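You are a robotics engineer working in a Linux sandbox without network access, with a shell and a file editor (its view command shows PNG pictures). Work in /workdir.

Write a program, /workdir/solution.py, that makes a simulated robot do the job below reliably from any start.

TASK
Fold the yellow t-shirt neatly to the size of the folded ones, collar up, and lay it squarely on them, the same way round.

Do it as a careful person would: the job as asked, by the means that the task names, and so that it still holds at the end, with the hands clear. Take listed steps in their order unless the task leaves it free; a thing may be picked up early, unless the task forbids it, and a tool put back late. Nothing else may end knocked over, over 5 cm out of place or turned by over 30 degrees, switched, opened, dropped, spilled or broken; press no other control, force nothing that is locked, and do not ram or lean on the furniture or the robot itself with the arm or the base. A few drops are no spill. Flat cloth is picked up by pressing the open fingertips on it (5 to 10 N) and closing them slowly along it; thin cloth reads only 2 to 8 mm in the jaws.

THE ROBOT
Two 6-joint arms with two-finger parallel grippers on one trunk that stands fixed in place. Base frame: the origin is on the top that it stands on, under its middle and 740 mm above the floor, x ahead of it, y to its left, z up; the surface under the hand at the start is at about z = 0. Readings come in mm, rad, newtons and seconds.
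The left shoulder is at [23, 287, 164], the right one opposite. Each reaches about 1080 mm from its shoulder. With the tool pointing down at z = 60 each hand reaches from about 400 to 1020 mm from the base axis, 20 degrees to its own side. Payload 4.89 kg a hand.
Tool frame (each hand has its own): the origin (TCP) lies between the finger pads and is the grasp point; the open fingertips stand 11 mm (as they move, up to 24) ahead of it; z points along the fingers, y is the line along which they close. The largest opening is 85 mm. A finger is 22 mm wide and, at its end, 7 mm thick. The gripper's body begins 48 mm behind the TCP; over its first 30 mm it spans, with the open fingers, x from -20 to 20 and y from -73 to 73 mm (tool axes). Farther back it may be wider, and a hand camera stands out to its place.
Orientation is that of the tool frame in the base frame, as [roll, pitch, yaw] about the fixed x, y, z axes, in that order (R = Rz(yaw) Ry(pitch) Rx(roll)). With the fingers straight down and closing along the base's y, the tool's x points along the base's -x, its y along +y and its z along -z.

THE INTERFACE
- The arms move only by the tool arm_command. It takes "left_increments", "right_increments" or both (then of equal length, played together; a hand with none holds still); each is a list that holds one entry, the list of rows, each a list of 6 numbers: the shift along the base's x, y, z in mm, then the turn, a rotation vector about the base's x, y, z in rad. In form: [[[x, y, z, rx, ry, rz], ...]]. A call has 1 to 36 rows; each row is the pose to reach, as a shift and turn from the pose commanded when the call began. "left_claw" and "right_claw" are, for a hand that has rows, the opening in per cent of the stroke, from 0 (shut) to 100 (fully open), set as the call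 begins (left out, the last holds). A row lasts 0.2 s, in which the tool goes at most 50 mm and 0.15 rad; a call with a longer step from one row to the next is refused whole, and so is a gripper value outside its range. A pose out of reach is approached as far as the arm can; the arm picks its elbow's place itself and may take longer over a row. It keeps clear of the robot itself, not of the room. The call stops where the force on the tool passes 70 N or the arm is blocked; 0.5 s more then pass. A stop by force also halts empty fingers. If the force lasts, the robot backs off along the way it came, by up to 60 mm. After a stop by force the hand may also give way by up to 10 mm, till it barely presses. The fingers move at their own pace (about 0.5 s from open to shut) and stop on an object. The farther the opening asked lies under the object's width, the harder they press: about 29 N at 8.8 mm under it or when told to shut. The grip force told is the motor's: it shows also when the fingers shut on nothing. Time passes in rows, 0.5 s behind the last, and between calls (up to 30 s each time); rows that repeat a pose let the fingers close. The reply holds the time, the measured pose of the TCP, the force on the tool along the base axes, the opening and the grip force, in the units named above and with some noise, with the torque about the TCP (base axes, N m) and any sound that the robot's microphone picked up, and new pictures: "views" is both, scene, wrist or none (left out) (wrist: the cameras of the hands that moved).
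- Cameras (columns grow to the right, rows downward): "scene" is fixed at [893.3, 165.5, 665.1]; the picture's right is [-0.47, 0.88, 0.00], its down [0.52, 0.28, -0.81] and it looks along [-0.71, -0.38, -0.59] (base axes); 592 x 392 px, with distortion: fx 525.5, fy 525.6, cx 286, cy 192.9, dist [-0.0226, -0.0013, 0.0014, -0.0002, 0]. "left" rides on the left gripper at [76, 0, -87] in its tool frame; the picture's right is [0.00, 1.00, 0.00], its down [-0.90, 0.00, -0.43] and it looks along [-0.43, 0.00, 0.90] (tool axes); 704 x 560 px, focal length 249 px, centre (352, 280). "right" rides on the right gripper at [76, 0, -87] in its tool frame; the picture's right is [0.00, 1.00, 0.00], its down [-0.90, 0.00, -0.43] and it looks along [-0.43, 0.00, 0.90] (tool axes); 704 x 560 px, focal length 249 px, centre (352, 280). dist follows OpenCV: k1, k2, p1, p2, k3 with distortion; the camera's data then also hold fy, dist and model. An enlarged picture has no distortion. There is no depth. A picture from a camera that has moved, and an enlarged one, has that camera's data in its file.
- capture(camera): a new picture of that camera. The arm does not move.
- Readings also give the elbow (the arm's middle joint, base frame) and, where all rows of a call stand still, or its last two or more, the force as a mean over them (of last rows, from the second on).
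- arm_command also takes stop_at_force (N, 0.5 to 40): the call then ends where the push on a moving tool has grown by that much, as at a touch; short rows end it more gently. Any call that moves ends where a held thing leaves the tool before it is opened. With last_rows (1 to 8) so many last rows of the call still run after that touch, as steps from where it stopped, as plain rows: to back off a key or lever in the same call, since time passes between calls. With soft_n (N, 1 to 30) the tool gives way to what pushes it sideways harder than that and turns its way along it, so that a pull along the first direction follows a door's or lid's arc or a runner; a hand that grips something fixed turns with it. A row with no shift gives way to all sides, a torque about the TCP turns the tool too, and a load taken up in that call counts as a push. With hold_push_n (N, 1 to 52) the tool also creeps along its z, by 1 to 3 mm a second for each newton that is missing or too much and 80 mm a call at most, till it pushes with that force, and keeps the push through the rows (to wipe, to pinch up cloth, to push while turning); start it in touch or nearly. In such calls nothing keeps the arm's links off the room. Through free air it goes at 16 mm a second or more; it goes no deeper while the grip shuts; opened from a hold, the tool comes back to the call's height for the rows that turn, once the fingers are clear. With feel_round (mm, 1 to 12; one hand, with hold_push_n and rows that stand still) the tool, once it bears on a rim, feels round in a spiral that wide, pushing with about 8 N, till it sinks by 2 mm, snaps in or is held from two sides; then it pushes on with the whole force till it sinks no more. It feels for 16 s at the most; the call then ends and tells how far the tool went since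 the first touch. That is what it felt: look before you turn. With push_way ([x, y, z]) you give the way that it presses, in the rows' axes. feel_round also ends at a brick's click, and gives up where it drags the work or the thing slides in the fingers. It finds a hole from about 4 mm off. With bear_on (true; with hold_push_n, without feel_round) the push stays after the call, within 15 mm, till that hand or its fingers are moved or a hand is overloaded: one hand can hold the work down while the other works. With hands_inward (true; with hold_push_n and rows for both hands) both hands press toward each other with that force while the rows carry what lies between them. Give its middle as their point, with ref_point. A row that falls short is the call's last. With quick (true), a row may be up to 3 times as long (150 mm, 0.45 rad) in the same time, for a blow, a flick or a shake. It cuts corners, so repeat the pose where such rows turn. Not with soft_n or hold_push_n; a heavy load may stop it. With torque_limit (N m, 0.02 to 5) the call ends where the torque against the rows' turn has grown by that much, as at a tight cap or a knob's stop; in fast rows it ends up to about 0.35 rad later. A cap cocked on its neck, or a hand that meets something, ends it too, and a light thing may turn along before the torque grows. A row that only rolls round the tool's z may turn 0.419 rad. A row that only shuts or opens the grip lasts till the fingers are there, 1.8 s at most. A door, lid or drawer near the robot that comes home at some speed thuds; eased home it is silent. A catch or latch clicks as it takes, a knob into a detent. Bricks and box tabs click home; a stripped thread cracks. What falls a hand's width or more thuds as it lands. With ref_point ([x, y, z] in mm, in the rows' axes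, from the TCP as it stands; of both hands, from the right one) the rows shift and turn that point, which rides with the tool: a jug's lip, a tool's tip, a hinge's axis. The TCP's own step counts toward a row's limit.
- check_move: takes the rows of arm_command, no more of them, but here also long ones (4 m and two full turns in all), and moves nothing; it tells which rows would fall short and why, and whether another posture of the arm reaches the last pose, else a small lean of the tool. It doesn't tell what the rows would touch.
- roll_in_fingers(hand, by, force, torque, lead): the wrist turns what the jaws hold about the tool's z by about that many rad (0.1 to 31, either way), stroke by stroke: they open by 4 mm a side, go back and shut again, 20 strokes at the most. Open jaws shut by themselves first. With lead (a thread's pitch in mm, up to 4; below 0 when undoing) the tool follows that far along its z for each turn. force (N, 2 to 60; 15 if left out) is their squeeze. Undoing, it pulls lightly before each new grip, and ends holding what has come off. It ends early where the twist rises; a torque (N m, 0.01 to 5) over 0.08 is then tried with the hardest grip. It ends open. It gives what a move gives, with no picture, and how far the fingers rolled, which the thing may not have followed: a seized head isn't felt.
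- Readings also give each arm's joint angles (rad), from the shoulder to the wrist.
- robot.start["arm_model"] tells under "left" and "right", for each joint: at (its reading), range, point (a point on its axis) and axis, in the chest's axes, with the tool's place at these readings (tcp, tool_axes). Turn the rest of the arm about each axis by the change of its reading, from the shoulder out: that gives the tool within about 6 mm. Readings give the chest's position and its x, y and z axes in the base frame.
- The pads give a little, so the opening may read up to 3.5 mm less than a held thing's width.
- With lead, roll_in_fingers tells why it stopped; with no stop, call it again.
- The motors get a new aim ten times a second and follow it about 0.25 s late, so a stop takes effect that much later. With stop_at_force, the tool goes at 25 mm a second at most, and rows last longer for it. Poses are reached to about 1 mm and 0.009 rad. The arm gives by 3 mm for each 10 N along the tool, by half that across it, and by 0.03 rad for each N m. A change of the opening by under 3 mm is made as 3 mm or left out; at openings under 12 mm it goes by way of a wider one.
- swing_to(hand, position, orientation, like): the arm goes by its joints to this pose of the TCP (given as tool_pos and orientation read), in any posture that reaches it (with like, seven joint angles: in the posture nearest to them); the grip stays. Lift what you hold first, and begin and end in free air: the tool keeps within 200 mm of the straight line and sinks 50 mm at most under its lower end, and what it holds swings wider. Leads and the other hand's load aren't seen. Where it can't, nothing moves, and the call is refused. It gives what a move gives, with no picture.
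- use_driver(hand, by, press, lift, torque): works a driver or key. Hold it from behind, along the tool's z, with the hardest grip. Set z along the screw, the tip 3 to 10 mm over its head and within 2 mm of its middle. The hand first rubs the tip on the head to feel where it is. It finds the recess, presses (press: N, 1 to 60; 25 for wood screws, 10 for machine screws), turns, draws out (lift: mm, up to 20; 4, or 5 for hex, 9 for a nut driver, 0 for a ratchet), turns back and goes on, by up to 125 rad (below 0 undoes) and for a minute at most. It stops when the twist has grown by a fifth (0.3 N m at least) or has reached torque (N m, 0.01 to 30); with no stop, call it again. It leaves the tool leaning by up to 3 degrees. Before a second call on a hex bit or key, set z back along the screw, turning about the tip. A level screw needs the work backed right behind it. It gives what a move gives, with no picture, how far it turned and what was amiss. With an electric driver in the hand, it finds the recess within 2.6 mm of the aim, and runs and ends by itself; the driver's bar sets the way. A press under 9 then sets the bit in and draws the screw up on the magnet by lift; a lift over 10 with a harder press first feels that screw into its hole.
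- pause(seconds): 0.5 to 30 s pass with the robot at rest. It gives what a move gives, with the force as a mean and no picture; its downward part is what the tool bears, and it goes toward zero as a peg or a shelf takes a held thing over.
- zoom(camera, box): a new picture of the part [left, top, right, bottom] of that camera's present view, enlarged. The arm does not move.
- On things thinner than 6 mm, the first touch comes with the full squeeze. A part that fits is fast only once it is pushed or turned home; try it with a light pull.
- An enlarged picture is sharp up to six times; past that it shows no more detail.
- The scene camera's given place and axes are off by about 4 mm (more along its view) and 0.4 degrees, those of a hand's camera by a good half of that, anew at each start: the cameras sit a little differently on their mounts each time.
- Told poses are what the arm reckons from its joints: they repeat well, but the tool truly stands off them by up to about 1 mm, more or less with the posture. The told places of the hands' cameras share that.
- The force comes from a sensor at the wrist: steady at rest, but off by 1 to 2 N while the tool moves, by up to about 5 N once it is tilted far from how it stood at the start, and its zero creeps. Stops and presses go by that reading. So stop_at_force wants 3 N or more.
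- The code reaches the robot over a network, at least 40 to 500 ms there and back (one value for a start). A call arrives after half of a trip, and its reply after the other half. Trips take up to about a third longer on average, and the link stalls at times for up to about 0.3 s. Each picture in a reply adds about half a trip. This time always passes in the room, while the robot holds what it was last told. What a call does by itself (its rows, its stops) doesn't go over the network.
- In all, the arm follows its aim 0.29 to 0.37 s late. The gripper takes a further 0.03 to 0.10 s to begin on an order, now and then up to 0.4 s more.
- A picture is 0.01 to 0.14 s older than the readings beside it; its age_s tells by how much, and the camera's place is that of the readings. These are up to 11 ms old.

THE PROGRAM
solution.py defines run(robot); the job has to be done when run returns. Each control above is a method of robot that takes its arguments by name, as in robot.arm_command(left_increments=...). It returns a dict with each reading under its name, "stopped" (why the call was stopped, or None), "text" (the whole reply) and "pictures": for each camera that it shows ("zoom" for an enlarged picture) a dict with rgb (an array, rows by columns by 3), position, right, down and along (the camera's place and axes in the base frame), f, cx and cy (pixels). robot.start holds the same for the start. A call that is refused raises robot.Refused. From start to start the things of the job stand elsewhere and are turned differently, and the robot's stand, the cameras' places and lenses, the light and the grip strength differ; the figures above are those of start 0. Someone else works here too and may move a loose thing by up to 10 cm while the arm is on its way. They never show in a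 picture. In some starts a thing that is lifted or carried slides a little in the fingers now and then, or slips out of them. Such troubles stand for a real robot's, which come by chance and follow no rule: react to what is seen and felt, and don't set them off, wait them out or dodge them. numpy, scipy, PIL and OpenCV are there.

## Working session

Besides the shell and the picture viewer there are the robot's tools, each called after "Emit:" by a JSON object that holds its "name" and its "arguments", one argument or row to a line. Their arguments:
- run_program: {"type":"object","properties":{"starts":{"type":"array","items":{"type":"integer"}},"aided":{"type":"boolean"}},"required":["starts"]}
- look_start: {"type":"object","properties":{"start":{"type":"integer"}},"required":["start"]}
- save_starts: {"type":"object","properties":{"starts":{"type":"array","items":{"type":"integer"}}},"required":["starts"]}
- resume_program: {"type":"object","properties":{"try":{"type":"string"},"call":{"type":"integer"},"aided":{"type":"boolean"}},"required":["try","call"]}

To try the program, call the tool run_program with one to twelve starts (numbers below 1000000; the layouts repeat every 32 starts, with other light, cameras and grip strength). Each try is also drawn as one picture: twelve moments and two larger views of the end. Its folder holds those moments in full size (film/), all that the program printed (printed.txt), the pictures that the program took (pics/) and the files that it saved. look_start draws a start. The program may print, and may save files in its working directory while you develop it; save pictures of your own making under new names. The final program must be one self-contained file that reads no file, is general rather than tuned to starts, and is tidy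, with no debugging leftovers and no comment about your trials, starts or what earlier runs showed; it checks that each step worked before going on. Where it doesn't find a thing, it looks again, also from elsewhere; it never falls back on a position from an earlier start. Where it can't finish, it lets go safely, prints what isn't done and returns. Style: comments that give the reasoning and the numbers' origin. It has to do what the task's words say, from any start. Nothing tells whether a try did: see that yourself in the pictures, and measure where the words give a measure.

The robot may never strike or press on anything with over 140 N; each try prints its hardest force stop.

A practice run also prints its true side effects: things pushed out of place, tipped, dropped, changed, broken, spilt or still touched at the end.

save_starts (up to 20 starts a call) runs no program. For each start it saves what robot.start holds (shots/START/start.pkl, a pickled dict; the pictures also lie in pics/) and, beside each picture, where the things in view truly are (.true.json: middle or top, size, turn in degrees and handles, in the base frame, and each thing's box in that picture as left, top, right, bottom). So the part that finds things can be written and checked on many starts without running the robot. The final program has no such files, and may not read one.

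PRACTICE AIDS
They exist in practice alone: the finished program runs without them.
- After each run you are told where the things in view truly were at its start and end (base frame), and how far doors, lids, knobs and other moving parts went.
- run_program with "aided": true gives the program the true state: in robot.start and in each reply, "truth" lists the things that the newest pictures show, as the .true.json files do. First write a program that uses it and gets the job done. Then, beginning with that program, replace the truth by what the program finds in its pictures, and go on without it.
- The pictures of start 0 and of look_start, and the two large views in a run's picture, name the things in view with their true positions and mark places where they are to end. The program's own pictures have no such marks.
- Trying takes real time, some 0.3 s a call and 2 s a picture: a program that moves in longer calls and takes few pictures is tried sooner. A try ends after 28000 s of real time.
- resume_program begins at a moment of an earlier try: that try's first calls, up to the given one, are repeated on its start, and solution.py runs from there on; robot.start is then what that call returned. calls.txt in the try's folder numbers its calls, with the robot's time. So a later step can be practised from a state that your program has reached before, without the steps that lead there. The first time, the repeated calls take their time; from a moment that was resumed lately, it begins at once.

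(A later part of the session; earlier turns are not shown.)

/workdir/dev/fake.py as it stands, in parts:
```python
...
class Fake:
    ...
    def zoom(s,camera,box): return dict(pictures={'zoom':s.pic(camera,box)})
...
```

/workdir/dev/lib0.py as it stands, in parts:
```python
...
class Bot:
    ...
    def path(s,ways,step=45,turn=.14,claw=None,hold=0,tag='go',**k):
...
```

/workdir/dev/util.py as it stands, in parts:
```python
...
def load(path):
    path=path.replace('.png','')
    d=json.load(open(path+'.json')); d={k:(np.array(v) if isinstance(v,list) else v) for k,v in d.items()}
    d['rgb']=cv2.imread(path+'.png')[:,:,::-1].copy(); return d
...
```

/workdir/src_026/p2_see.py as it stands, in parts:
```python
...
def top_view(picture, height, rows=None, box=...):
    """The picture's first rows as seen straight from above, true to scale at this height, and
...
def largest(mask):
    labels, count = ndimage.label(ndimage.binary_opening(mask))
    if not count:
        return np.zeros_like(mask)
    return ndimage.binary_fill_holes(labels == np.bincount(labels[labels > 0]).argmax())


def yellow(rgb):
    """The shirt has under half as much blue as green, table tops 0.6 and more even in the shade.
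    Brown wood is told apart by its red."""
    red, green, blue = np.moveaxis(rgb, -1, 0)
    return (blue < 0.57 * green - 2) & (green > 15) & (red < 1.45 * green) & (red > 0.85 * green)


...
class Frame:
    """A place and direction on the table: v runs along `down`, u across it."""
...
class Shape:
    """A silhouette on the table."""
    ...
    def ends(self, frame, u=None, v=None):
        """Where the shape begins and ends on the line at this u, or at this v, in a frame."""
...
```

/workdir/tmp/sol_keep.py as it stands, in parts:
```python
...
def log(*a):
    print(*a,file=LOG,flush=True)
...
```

View /workdir/tmp/a.png

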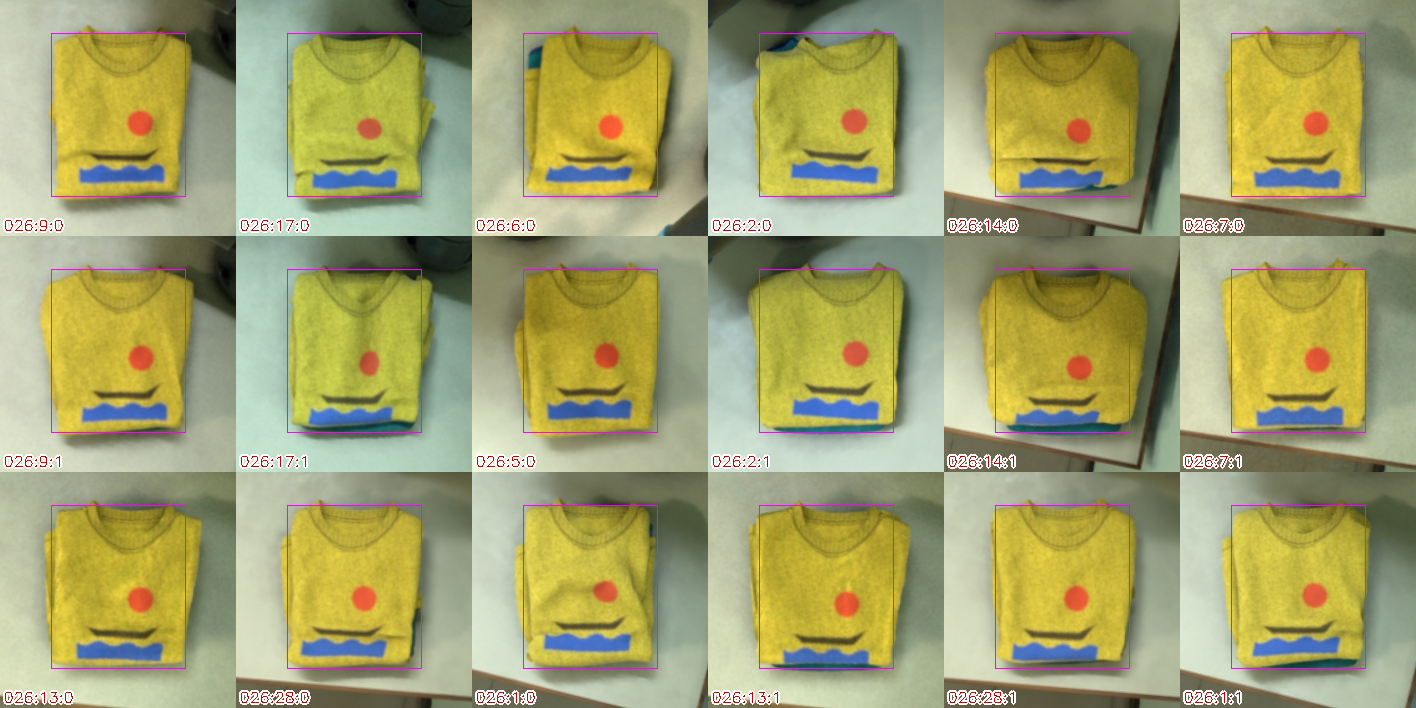

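```bash
cd /workdir; grep -v TRUTH runs/026_start20/log.txt | tail -16 | cut -c1-200; for k in 9 17 6 2 14 7 13 28 5 1 20 23; do echo "$k $(grep -c '^@ spread' runs/026_start$k/log.txt) $(grep -c '^@ side' runs/026_start$k/log.txt)" $(grep -E '^@ (strip|package)' runs/026_start$k/log.txt | head -2 | sed 's/ cpu=.*//; s/, /,/g; s/@ //') ; done; diff src_024/p4_job.py src_026/p4_job.py | head -5; grep -h variant runs/024_start7/log.txt runs/024_start15/log.txt runs/024_start26/log.txt
```

```text
  #64 arm_ 11r {'claw': 47} real 4/1844 t 227.9 | l [288, 167, 524] F[0, 0, -1] o40.0 | r [450, -340, 354] F[0, 0, 0] o40.5 
  #65 zoom 0r {'camera': 'left'} real 1/1845 t None 
@ package ends=[226, 227] length=221.4 u=[[-92, 90], [-92, 93], [-93, 97]] cpu=100
@ plan gap=10.1 cost=1.7 yaw=[[15, -88], [15, -88]] end=[[432, 686, 142], [439, 527, 142]] lean=[[43, -25], [50, 0]] cpu=101
@ plan gap=38.3 cost=0.0 yaw=[[2, 2]] end=[[369, 604, 120]] lean=[[0, 0]] cpu=101
  #66 arm_ 15r {'claw': 47} real 6/1852 t 232.9 | l [275, 600, 144] F[0, 0, 0] o40.0 | r [450, -340, 354] F[0, 0, 0] o40.5 
  #67 arm_ 1r {'claw': 71} real 2/1854 t 234.1 | l [275, 600, 144] F[0, 0, 0] o60.0 
  #68 arm_ 3r {} real 2/1856 t 235.5 | l [275, 600, 70] F[-1, 0, -1] o60.0 
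  #69 arm_ 4r {'stop_at_force': 5} real 2/1858 t 237.0 | l [275, 600, 60] F[0, 0, 0] o60.0 stopped in row 4 (left hand): the force on the tool changed by as much as was asked; the commanded pose now l
  #70 arm_ 3r {'hold_push_n': 15} real 3/1861 t 238.4 | l [276, 600, 55] F[-2, -1, 8] o60.4 
  #71 arm_ 16r {'hold_push_n': 15} real 10/1871 t 242.3 | l [367, 605, 54] F[-8, 0, 14] o61.5 
  #72 arm_ 2r {} real 3/1874 t 243.5 | l [370, 603, 137] F[0, -1, -1] o60.0 stopped in row 2 (left hand): the held thing left the tool; the commanded pose is now the measured one
@ trouble why=a move went wrong: stopped in row 2 (left hand): the held thing left the tool; the commanded pose is now the measured one cpu=101
  #73 arm_ 1r {'claw': 47} real 2/1876 t 244.7 | l [370, 603, 138] F[0, 0, -1] o40.0 | r [450, -340, 354] F[0, 0, 0] o40.5 
  #74 arm_ 14r {'claw': 47} real 5/1881 t 248.4 | l [294, 155, 523] F[0, 1, -1] o40.0 | r [450, -340, 354] F[0, 0, 0] o40.5 
  #75 zoom 0r {'camera': 'left'} real 2/1883 t None 
9 3 4 strip length=415.7 widths=[[-82,83],[-81,81],[-82,85],[-77,79]] package ends=[220,220] length=220.5 u=[[-88,82],[-88,84],[-89,83]]
17 3 4 strip length=418.9 widths=[[-83,83],[-86,82],[-89,86],[-86,84]] package ends=[212,214] length=211.2 u=[[-93,85],[-95,89],[-91,87]]
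6 3 4 strip length=424.1 widths=[[-80,82],[-78,80],[-83,88],[-88,88]] package ends=[223,219] length=211.1 u=[[-84,94],[-87,95],[-86,94]]
2 3 4 strip length=414.0 widths=[[-87,86],[-83,87],[-83,93],[-98,96]] package ends=[229,229] length=222.5 u=[[-95,91],[-94,97],[-89,97]]
14 3 4 strip length=426.4 widths=[[-94,95],[-94,94],[-95,93],[-94,95]] package ends=[223,218] length=211.2 u=[[-102,98],[-101,98],[-100,97]]
7 3 4 strip length=419.6 widths=[[-84,85],[-85,83],[-90,84],[-86,88]] package ends=[226,223] length=217.9 u=[[-88,92],[-90,91],[-93,90]]
13 3 4 strip length=424.6 widths=[[-89,89],[-88,88],[-91,91],[-89,89]] package ends=[222,224] length=213.8 u=[[-95,92],[-94,96],[-93,96]]
28 3 4 strip length=423.4 widths=[[-79,79],[-78,80],[-80,86],[-84,84]] package ends=[218,218] length=213.1 u=[[-83,89],[-86,92],[-85,93]]
5 3 4 strip length=425.4 widths=[[-84,84],[-82,86],[-83,85],[-81,85]] package ends=[223,223] length=219.1 u=[[-90,88],[-87,93],[-82,94]]
1 3 4 strip length=422.7 widths=[[-78,78],[-75,79],[-80,85],[-90,88]] package ends=[219,218] length=217.0 u=[[-94,88],[-89,91],[-84,92]]
20 3 4 strip length=418.2 widths=[[-88,89],[-87,88],[-92,91],[-90,91]] package ends=[226,227] length=221.4 u=[[-92,90],[-92,93],[-93,97]]
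23 3 4 strip length=419.8 widths=[[-82,83],[-85,80],[-87,81],[-88,90]] package ends=[222,219] length=220.7 u=[[-88,90],[-89,90],[-90,85]]
96c96,97
<         self.two_handed = True  # whether both hands can reach the pile
---
>         self.slide = self.slid = 0  # how far the pile has to be slid out, and how far it has been
>         self.landings = 0
variant 7 {'spreads': 5, 'twist': 1.0, 'side_lean': 15, 'shoulder': 150, 'end_lean': 35, 'widths': (90, 85, 83, 83), 'fold': 222, 'pack': (12, 50, 15), 'margin': 30, 'two': True, 'sweep': 14, 'pace': 30, 'rest': 8, 'landing': 26}
variant 15 {'spreads': 5, 'twist': 1.0, 'side_lean': 15, 'shoulder': 150, 'end_lean': 35, 'widths': (94, 88, 75, 75), 'fold': 222, 'pack': (12, 50, 15), 'margin': 30, 'two': True, 'sweep': 14, 'pace': 30, 'rest': 8, 'landing': 26}
variant 26 {'spreads': 5, 'twist': 1.0, 'side_lean': 15, 'shoulder': 150, 'end_lean': 35, 'widths': (90, 84, 77, 77), 'fold': 222, 'pack': (12, 50, 0), 'margin': 30, 'two': True, 'sweep': 14, 'pace': 30, 'rest': 8, 'landing': 26}
```

```bash
cd /workdir; python3 dev/stage.py 026 9,17,6,2,14,7,13,28,5,1,20,23 strip w=330 half=235 ar=55 cols=6 && cp tmp/a.png tmp/b.png
```

```text
(no output)
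```

View /workdir/tmp/b.png

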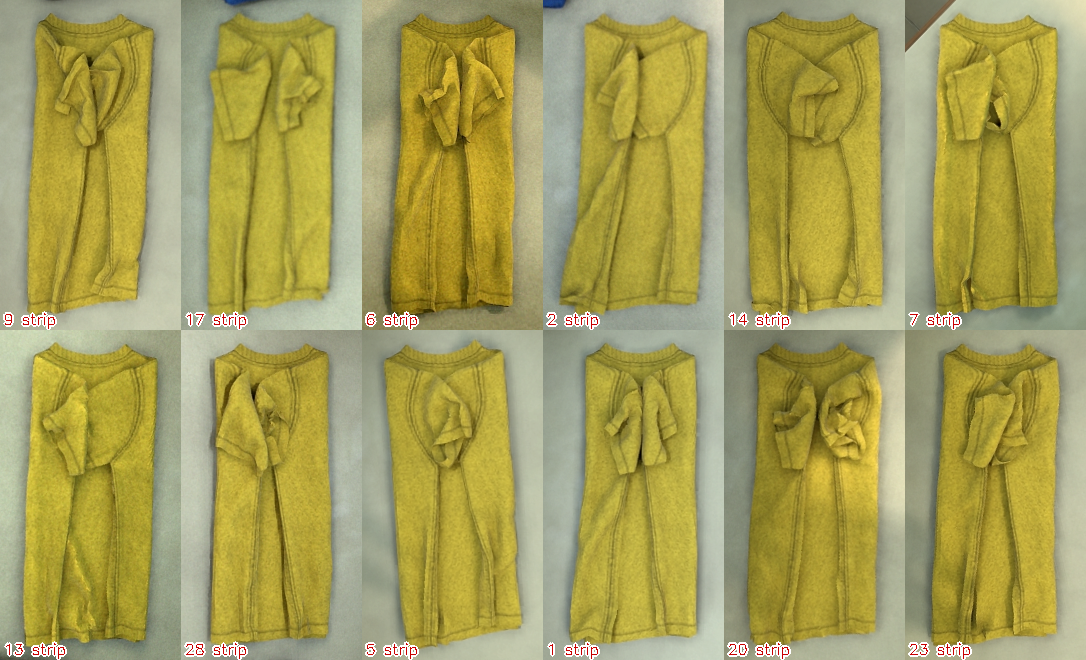

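```bash
cd /workdir; cat > dev/wid.py <<'E'
import glob,re,sys,numpy as np
X=[];Y=[]
for run in sys.argv[1:]:
  for d in sorted(glob.glob(f'runs/{run}_start*')):
    L=open(d+'/log.txt').read().splitlines(); T=eval(L[0].split(None,2)[2]); w=T['widths']
    sp=[eval(l.split('spots=')[1].split(' cpu')[0]) for l in L if l.startswith('@ side')]; sp=[s for s in sp if s]
    st=[eval(l.split('widths=')[1].split(' cpu')[0]) for l in L if l.startswith('@ strip')]
    if len(sp)!=2 or not st or min(map(len,sp))<2: continue
    W=np.ptp(np.array(st[0]),axis=1); ops=[re.findall(r' o([\d.]+)',l) for l in L if "'claw': 0" in l]
    print(d[5:],w,sp,W,W[:2].mean()-w[0]-w[1],W[3]-w[2]-w[3],ops[2:4])
    X.append([sp[0][0][0],sp[1][0][0],sp[0][1][0],sp[1][1][0],sp[0][0][1],sp[1][0][1]]); Y.append([W[:2].mean()-w[0]-w[1],W[3]-w[2]-w[3]])
X=np.array(X,float);Y=np.array(Y); print(X.mean(0),Y.mean(0),Y.std(0))
for j in (0,1): print([round(np.corrcoef(X[:,i],Y[:,j])[0,1],2) for i in range(6)])
E
python3 dev/wid.py 024 026 | sed 's/, /,/g'; python3 dev/stage.py 026 14,13,20,2,1,28,6,9 spread:-1 w=270 half=260 cols=4 z=4
```

```text
024_start15 (94,88,75,75) [[[211,111],[136,390]],[[159,87],[137,402]]] [182 174 172 153] -4.0 3 [['3.3','2.3'],['3.6','4.3']]
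024_start16 (90,85,83,83) [[[173,114],[129,390]],[[164,80],[132,399]]] [173 167 172 165] -5.0 -1 [['2.0','2.9'],['7.2','3.2']]
024_start17 (90,84,77,77) [[[222,106],[132,392]],[[159,89],[134,405]]] [170 167 169 158] -5.5 4 [['3.6','2.3'],['5.7','4.4']]
024_start2 (90,85,83,83) [[[178,112],[134,388]],[[164,99],[130,410]]] [164 161 168 171] -12.5 5 [['3.8','2.4'],['3.8','3.8']]
024_start20 (90,84,77,77) [[[217,107],[130,388]],[[163,92],[130,406]]] [177 172 176 172] 0.5 18 [['2.4','3.2'],['4.1','2.4']]
024_start23 (90,84,75,75) [[[192,103],[129,397]],[[163,91],[135,407]]] [178 172 175 172] 1.0 22 [['7.2','3.2'],['2.5','3.2']]
024_start26 (90,84,77,77) [[[173,122],[131,405]],[[177,85],[139,402]]] [191 186 187 175] 14.5 21 [['2.4','2.4'],['4.1','2.0']]
024_start4 (90,84,77,77) [[[175,140],[131,385]],[[160,118],[134,400]]] [170 166 166 156] -6.0 2 [['4.0','2.1'],['4.4','3.1']]
024_start6 (90,84,77,77) [[[179,123],[136,400]],[[156,74],[134,407]]] [160 160 168 164] -14.0 10 [['2.0','2.6'],['4.0','2.3']]
024_start7 (90,85,83,83) [[[181,111],[129,399]],[[164,97],[134,399]]] [166 166 171 176] -9.0 10 [['2.4','2.9'],['3.2','2.9']]
024_start8 (90,85,83,83) [[[226,98],[140,403]],[[170,83],[136,405]]] [164 162 169 175] -12.0 9 [['2.3','3.2'],['2.3','3.7']]
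024_start9 (94,88,75,75) [[[227,108],[133,389]],[[152,86],[134,408]]] [171 163 159 152] -15.0 2 [['1.9','2.4'],['4.3','2.9']]
026_start1 (90,85,81,85) [[[179,93],[128,393]],[[160,86],[130,409]]] [156 154 165 178] -20.0 12 [['4.5','4.0'],['3.2','2.4']]
026_start13 (90,85,81,85) [[[217,121],[135,404]],[[164,94],[135,408]]] [178 176 182 178] 2.0 12 [['1.9','2.7'],['2.7','3.2']]
026_start14 (90,85,81,85) [[[217,126],[134,395]],[[181,106],[133,412]]] [189 188 188 189] 13.5 23 [['1.9','1.9'],['1.9','4.0']]
026_start17 (90,85,81,85) [[[185,133],[130,393]],[[158,77],[132,404]]] [166 168 175 170] -8.0 4 [['2.9','5.7'],['2.1','3.6']]
026_start2 (90,85,81,85) [[[223,112],[132,389]],[[162,141],[130,405]]] [173 170 176 194] -3.5 28 [['2.1','2.1'],['4.5','2.4']]
026_start20 (90,85,81,85) [[[175,110],[130,394]],[[161,80],[134,412]]] [177 175 183 181] 1.0 15 [['2.4','2.4'],['3.6','2.4']]
026_start23 (90,85,81,85) [[[186,122],[130,394]],[[176,87],[132,404]]] [165 165 168 178] -10.0 12 [['4.0','2.5'],['4.0','3.6']]
026_start28 (90,85,81,85) [[[188,114],[130,401]],[[161,162],[139,404]]] [158 158 166 168] -17.0 2 [['2.5','3.9'],['2.5','5.3']]
026_start5 (90,85,81,85) [[[189,125],[126,388]],[[194,138],[130,413]]] [168 168 168 166] -7.0 0 [['3.6','3.3'],['2.6','2.6']]
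026_start6 (90,85,81,85) [[[167,146],[133,398]],[[159,92],[132,410]]] [162 158 171 176] -15.0 10 [['5.0','3.3'],['4.0','2.3']]
026_start7 (90,85,81,85) [[[205,116],[129,402]],[[160,100],[135,400]]] [169 168 174 174] -6.5 8 [['1.9','3.5'],['2.9','2.9']]
026_start9 (90,85,81,85) [[[223,96],[130,386]],[[159,101],[131,409]]] [165 162 167 156] -11.5 -10 [['2.4','2.4'],['6.5','3.6']]
[196.16666667 164.41666667 131.54166667 133.41666667 115.375
  97.70833333] [-6.20833333  9.20833333] [8.4087215 8.6793777]
[np.float64(0.12),np.float64(0.43),np.float64(0.01),np.float64(0.24),np.float64(0.16),np.float64(-0.08)]
[np.float64(0.03),np.float64(0.2),np.float64(0.09),np.float64(0.03),np.float64(0.03),np.float64(-0.03)]
```

View /workdir/tmp/a.png

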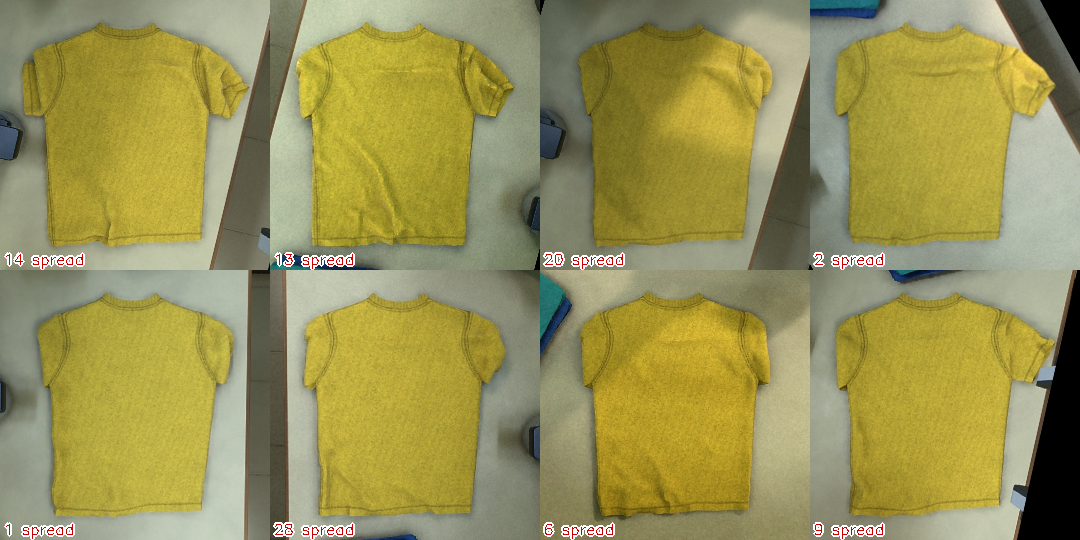

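```bash
cd /workdir; cat > dev/wid2.py <<'E'
import sys,re; sys.path.insert(0,'dev')
from util import *
exec(open('src/p0_head.py').read()+open('src/p2_see.py').read())
R=[]
for run in sys.argv[1:]:
  for d in sorted(glob.glob(f'runs/{run}_start*')):
    L=open(d+'/log.txt').read().splitlines(); w=eval(L[0].split(None,2)[2])['widths']; ps=sorted(glob.glob(d+'/pics/*zoom.png'))
    i0=[i for i,l in enumerate(L) if l.startswith('@ spread')][-1]; nk=[i for i,l in enumerate(L) if l.startswith('@ neck')]
    if len(nk)!=2: continue
    def sh(i,z):
        rgb,seen=top_view(load(ps[sum(' zoom ' in l for l in L[:i])-1]),z); return Shape(largest(yellow(rgb)&seen))
    l=L[i0]; F=Frame(eval(l.split('at=')[1].split(' angle')[0]),np.radians(float(l.split('angle=')[1].split()[0]))); s0=sh(i0,4)
    F=Frame(F.origin,F.angle+np.arctan2(np.mean([s0.ends(F,v=v) for v in (320,340,360)]),340)); s1,s2=sh(nk[0],8),sh(nk[1],8)
    e=lambda s,v:np.mean([s.ends(F,v=v+t) for t in (-20,0,20)],0)
    r=[e(s1,100)[1]-w[0],e(s2,100)[1]-w[0],-e(s2,100)[0]-w[1],e(s1,370)[1]-w[2],e(s2,370)[1]-w[2],-e(s2,370)[0]-w[3],e(s1,370)[0]-e(s0,370)[0]]
    R.append(r); print(d[5:],np.round(r).astype(int),L[nk[0]].split('shift=')[1].split(' cpu')[0],L[nk[1]].split('shift=')[1].split(' cpu')[0])
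R=np.array(R); print(R.mean(0).round(1),R.std(0).round(1)); print('top',(R[:,1]+R[:,2]).std(),(R[:,1]+R[:,2]-R[:,0]).std(),'hem',(R[:,4]+R[:,5]).std(),(R[:,4]+R[:,5]-R[:,3]).std())
E
python3 dev/wid2.py 024 026
```

```text
024_start15 [ 5  1 -4  2 -1  6  1] [0, 1] [-4, 1]
024_start16 [ 7  2 -6  7  3  1  2] [2, -1] [-4, -2]
024_start17 [ 6  2 -5  7  1  5  2] [4, 1] [2, 1]
024_start2 [-1 -2 -9 12 10 -4  1] [0, 1] [-4, 1]
024_start20 [ 8  8 -5  8  7 12  1] [4, -4] [0, -4]
024_start23 [ 9  5 -4 11  8 16  1] [-2, 0] [-6, -1]
024_start26 [16 13  5 14 11 12  0] [0, 2] [-2, 1]
024_start4 [  8   5 -11   9   8  -6   2] [2, 1] [0, -1]
024_start6 [ -4 -12   2   1  -1  12   2] [2, 1] [-10, -1]
024_start7 [ 2 -4 -5 10  8  1  1] [0, 0] [-8, 0]
024_start8 [ 3 -4 -7 10  3  5  2] [4, 2] [-2, 3]
024_start9 [  8   1 -16  15  12  -9   1] [4, 2] [-4, 3]
026_start1 [ -9 -14  -4   1  -3  13   1] [2, 0] [-6, 1]
026_start13 [8 4 0 7 6 6 1] [4, 2] [0, 1]
026_start14 [ 5  1 14 20 16  8  1] [4, 2] [0, 3]
026_start17 [ 1 -9  4  3 -2  7  2] [4, 1] [-6, 1]
026_start2 [ 11   7 -11  18  17   9   2] [2, 0] [-2, 0]
026_start20 [11  5 -5 14 11  6  1] [0, 1] [-8, 0]
026_start23 [ 1 -2 -8 14 12  0  1] [0, -1] [-2, 0]
026_start28 [-12 -18   1  -1  -4   6   1] [2, 0] [-4, 1]
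026_start5 [-3 -3 -2  1  0  0  3] [0, 4] [0, 5]
026_start6 [ -6 -11  -2   0  -2  12   3] [2, 0] [-4, -1]
026_start7 [ 1 -3 -1 10  9  0  1] [0, 1] [-4, 0]
026_start9 [  6   2 -15   3  -1  -8   1] [2, 2] [-2, 3]
[ 3.4 -1.1 -3.9  8.3  5.3  4.5  1.5] [6.5 7.3 6.4 5.9 6.2 6.7 0.8]
top 8.84895375635845 6.557736066869687 hem 8.412881422462446 6.856142316039067
```

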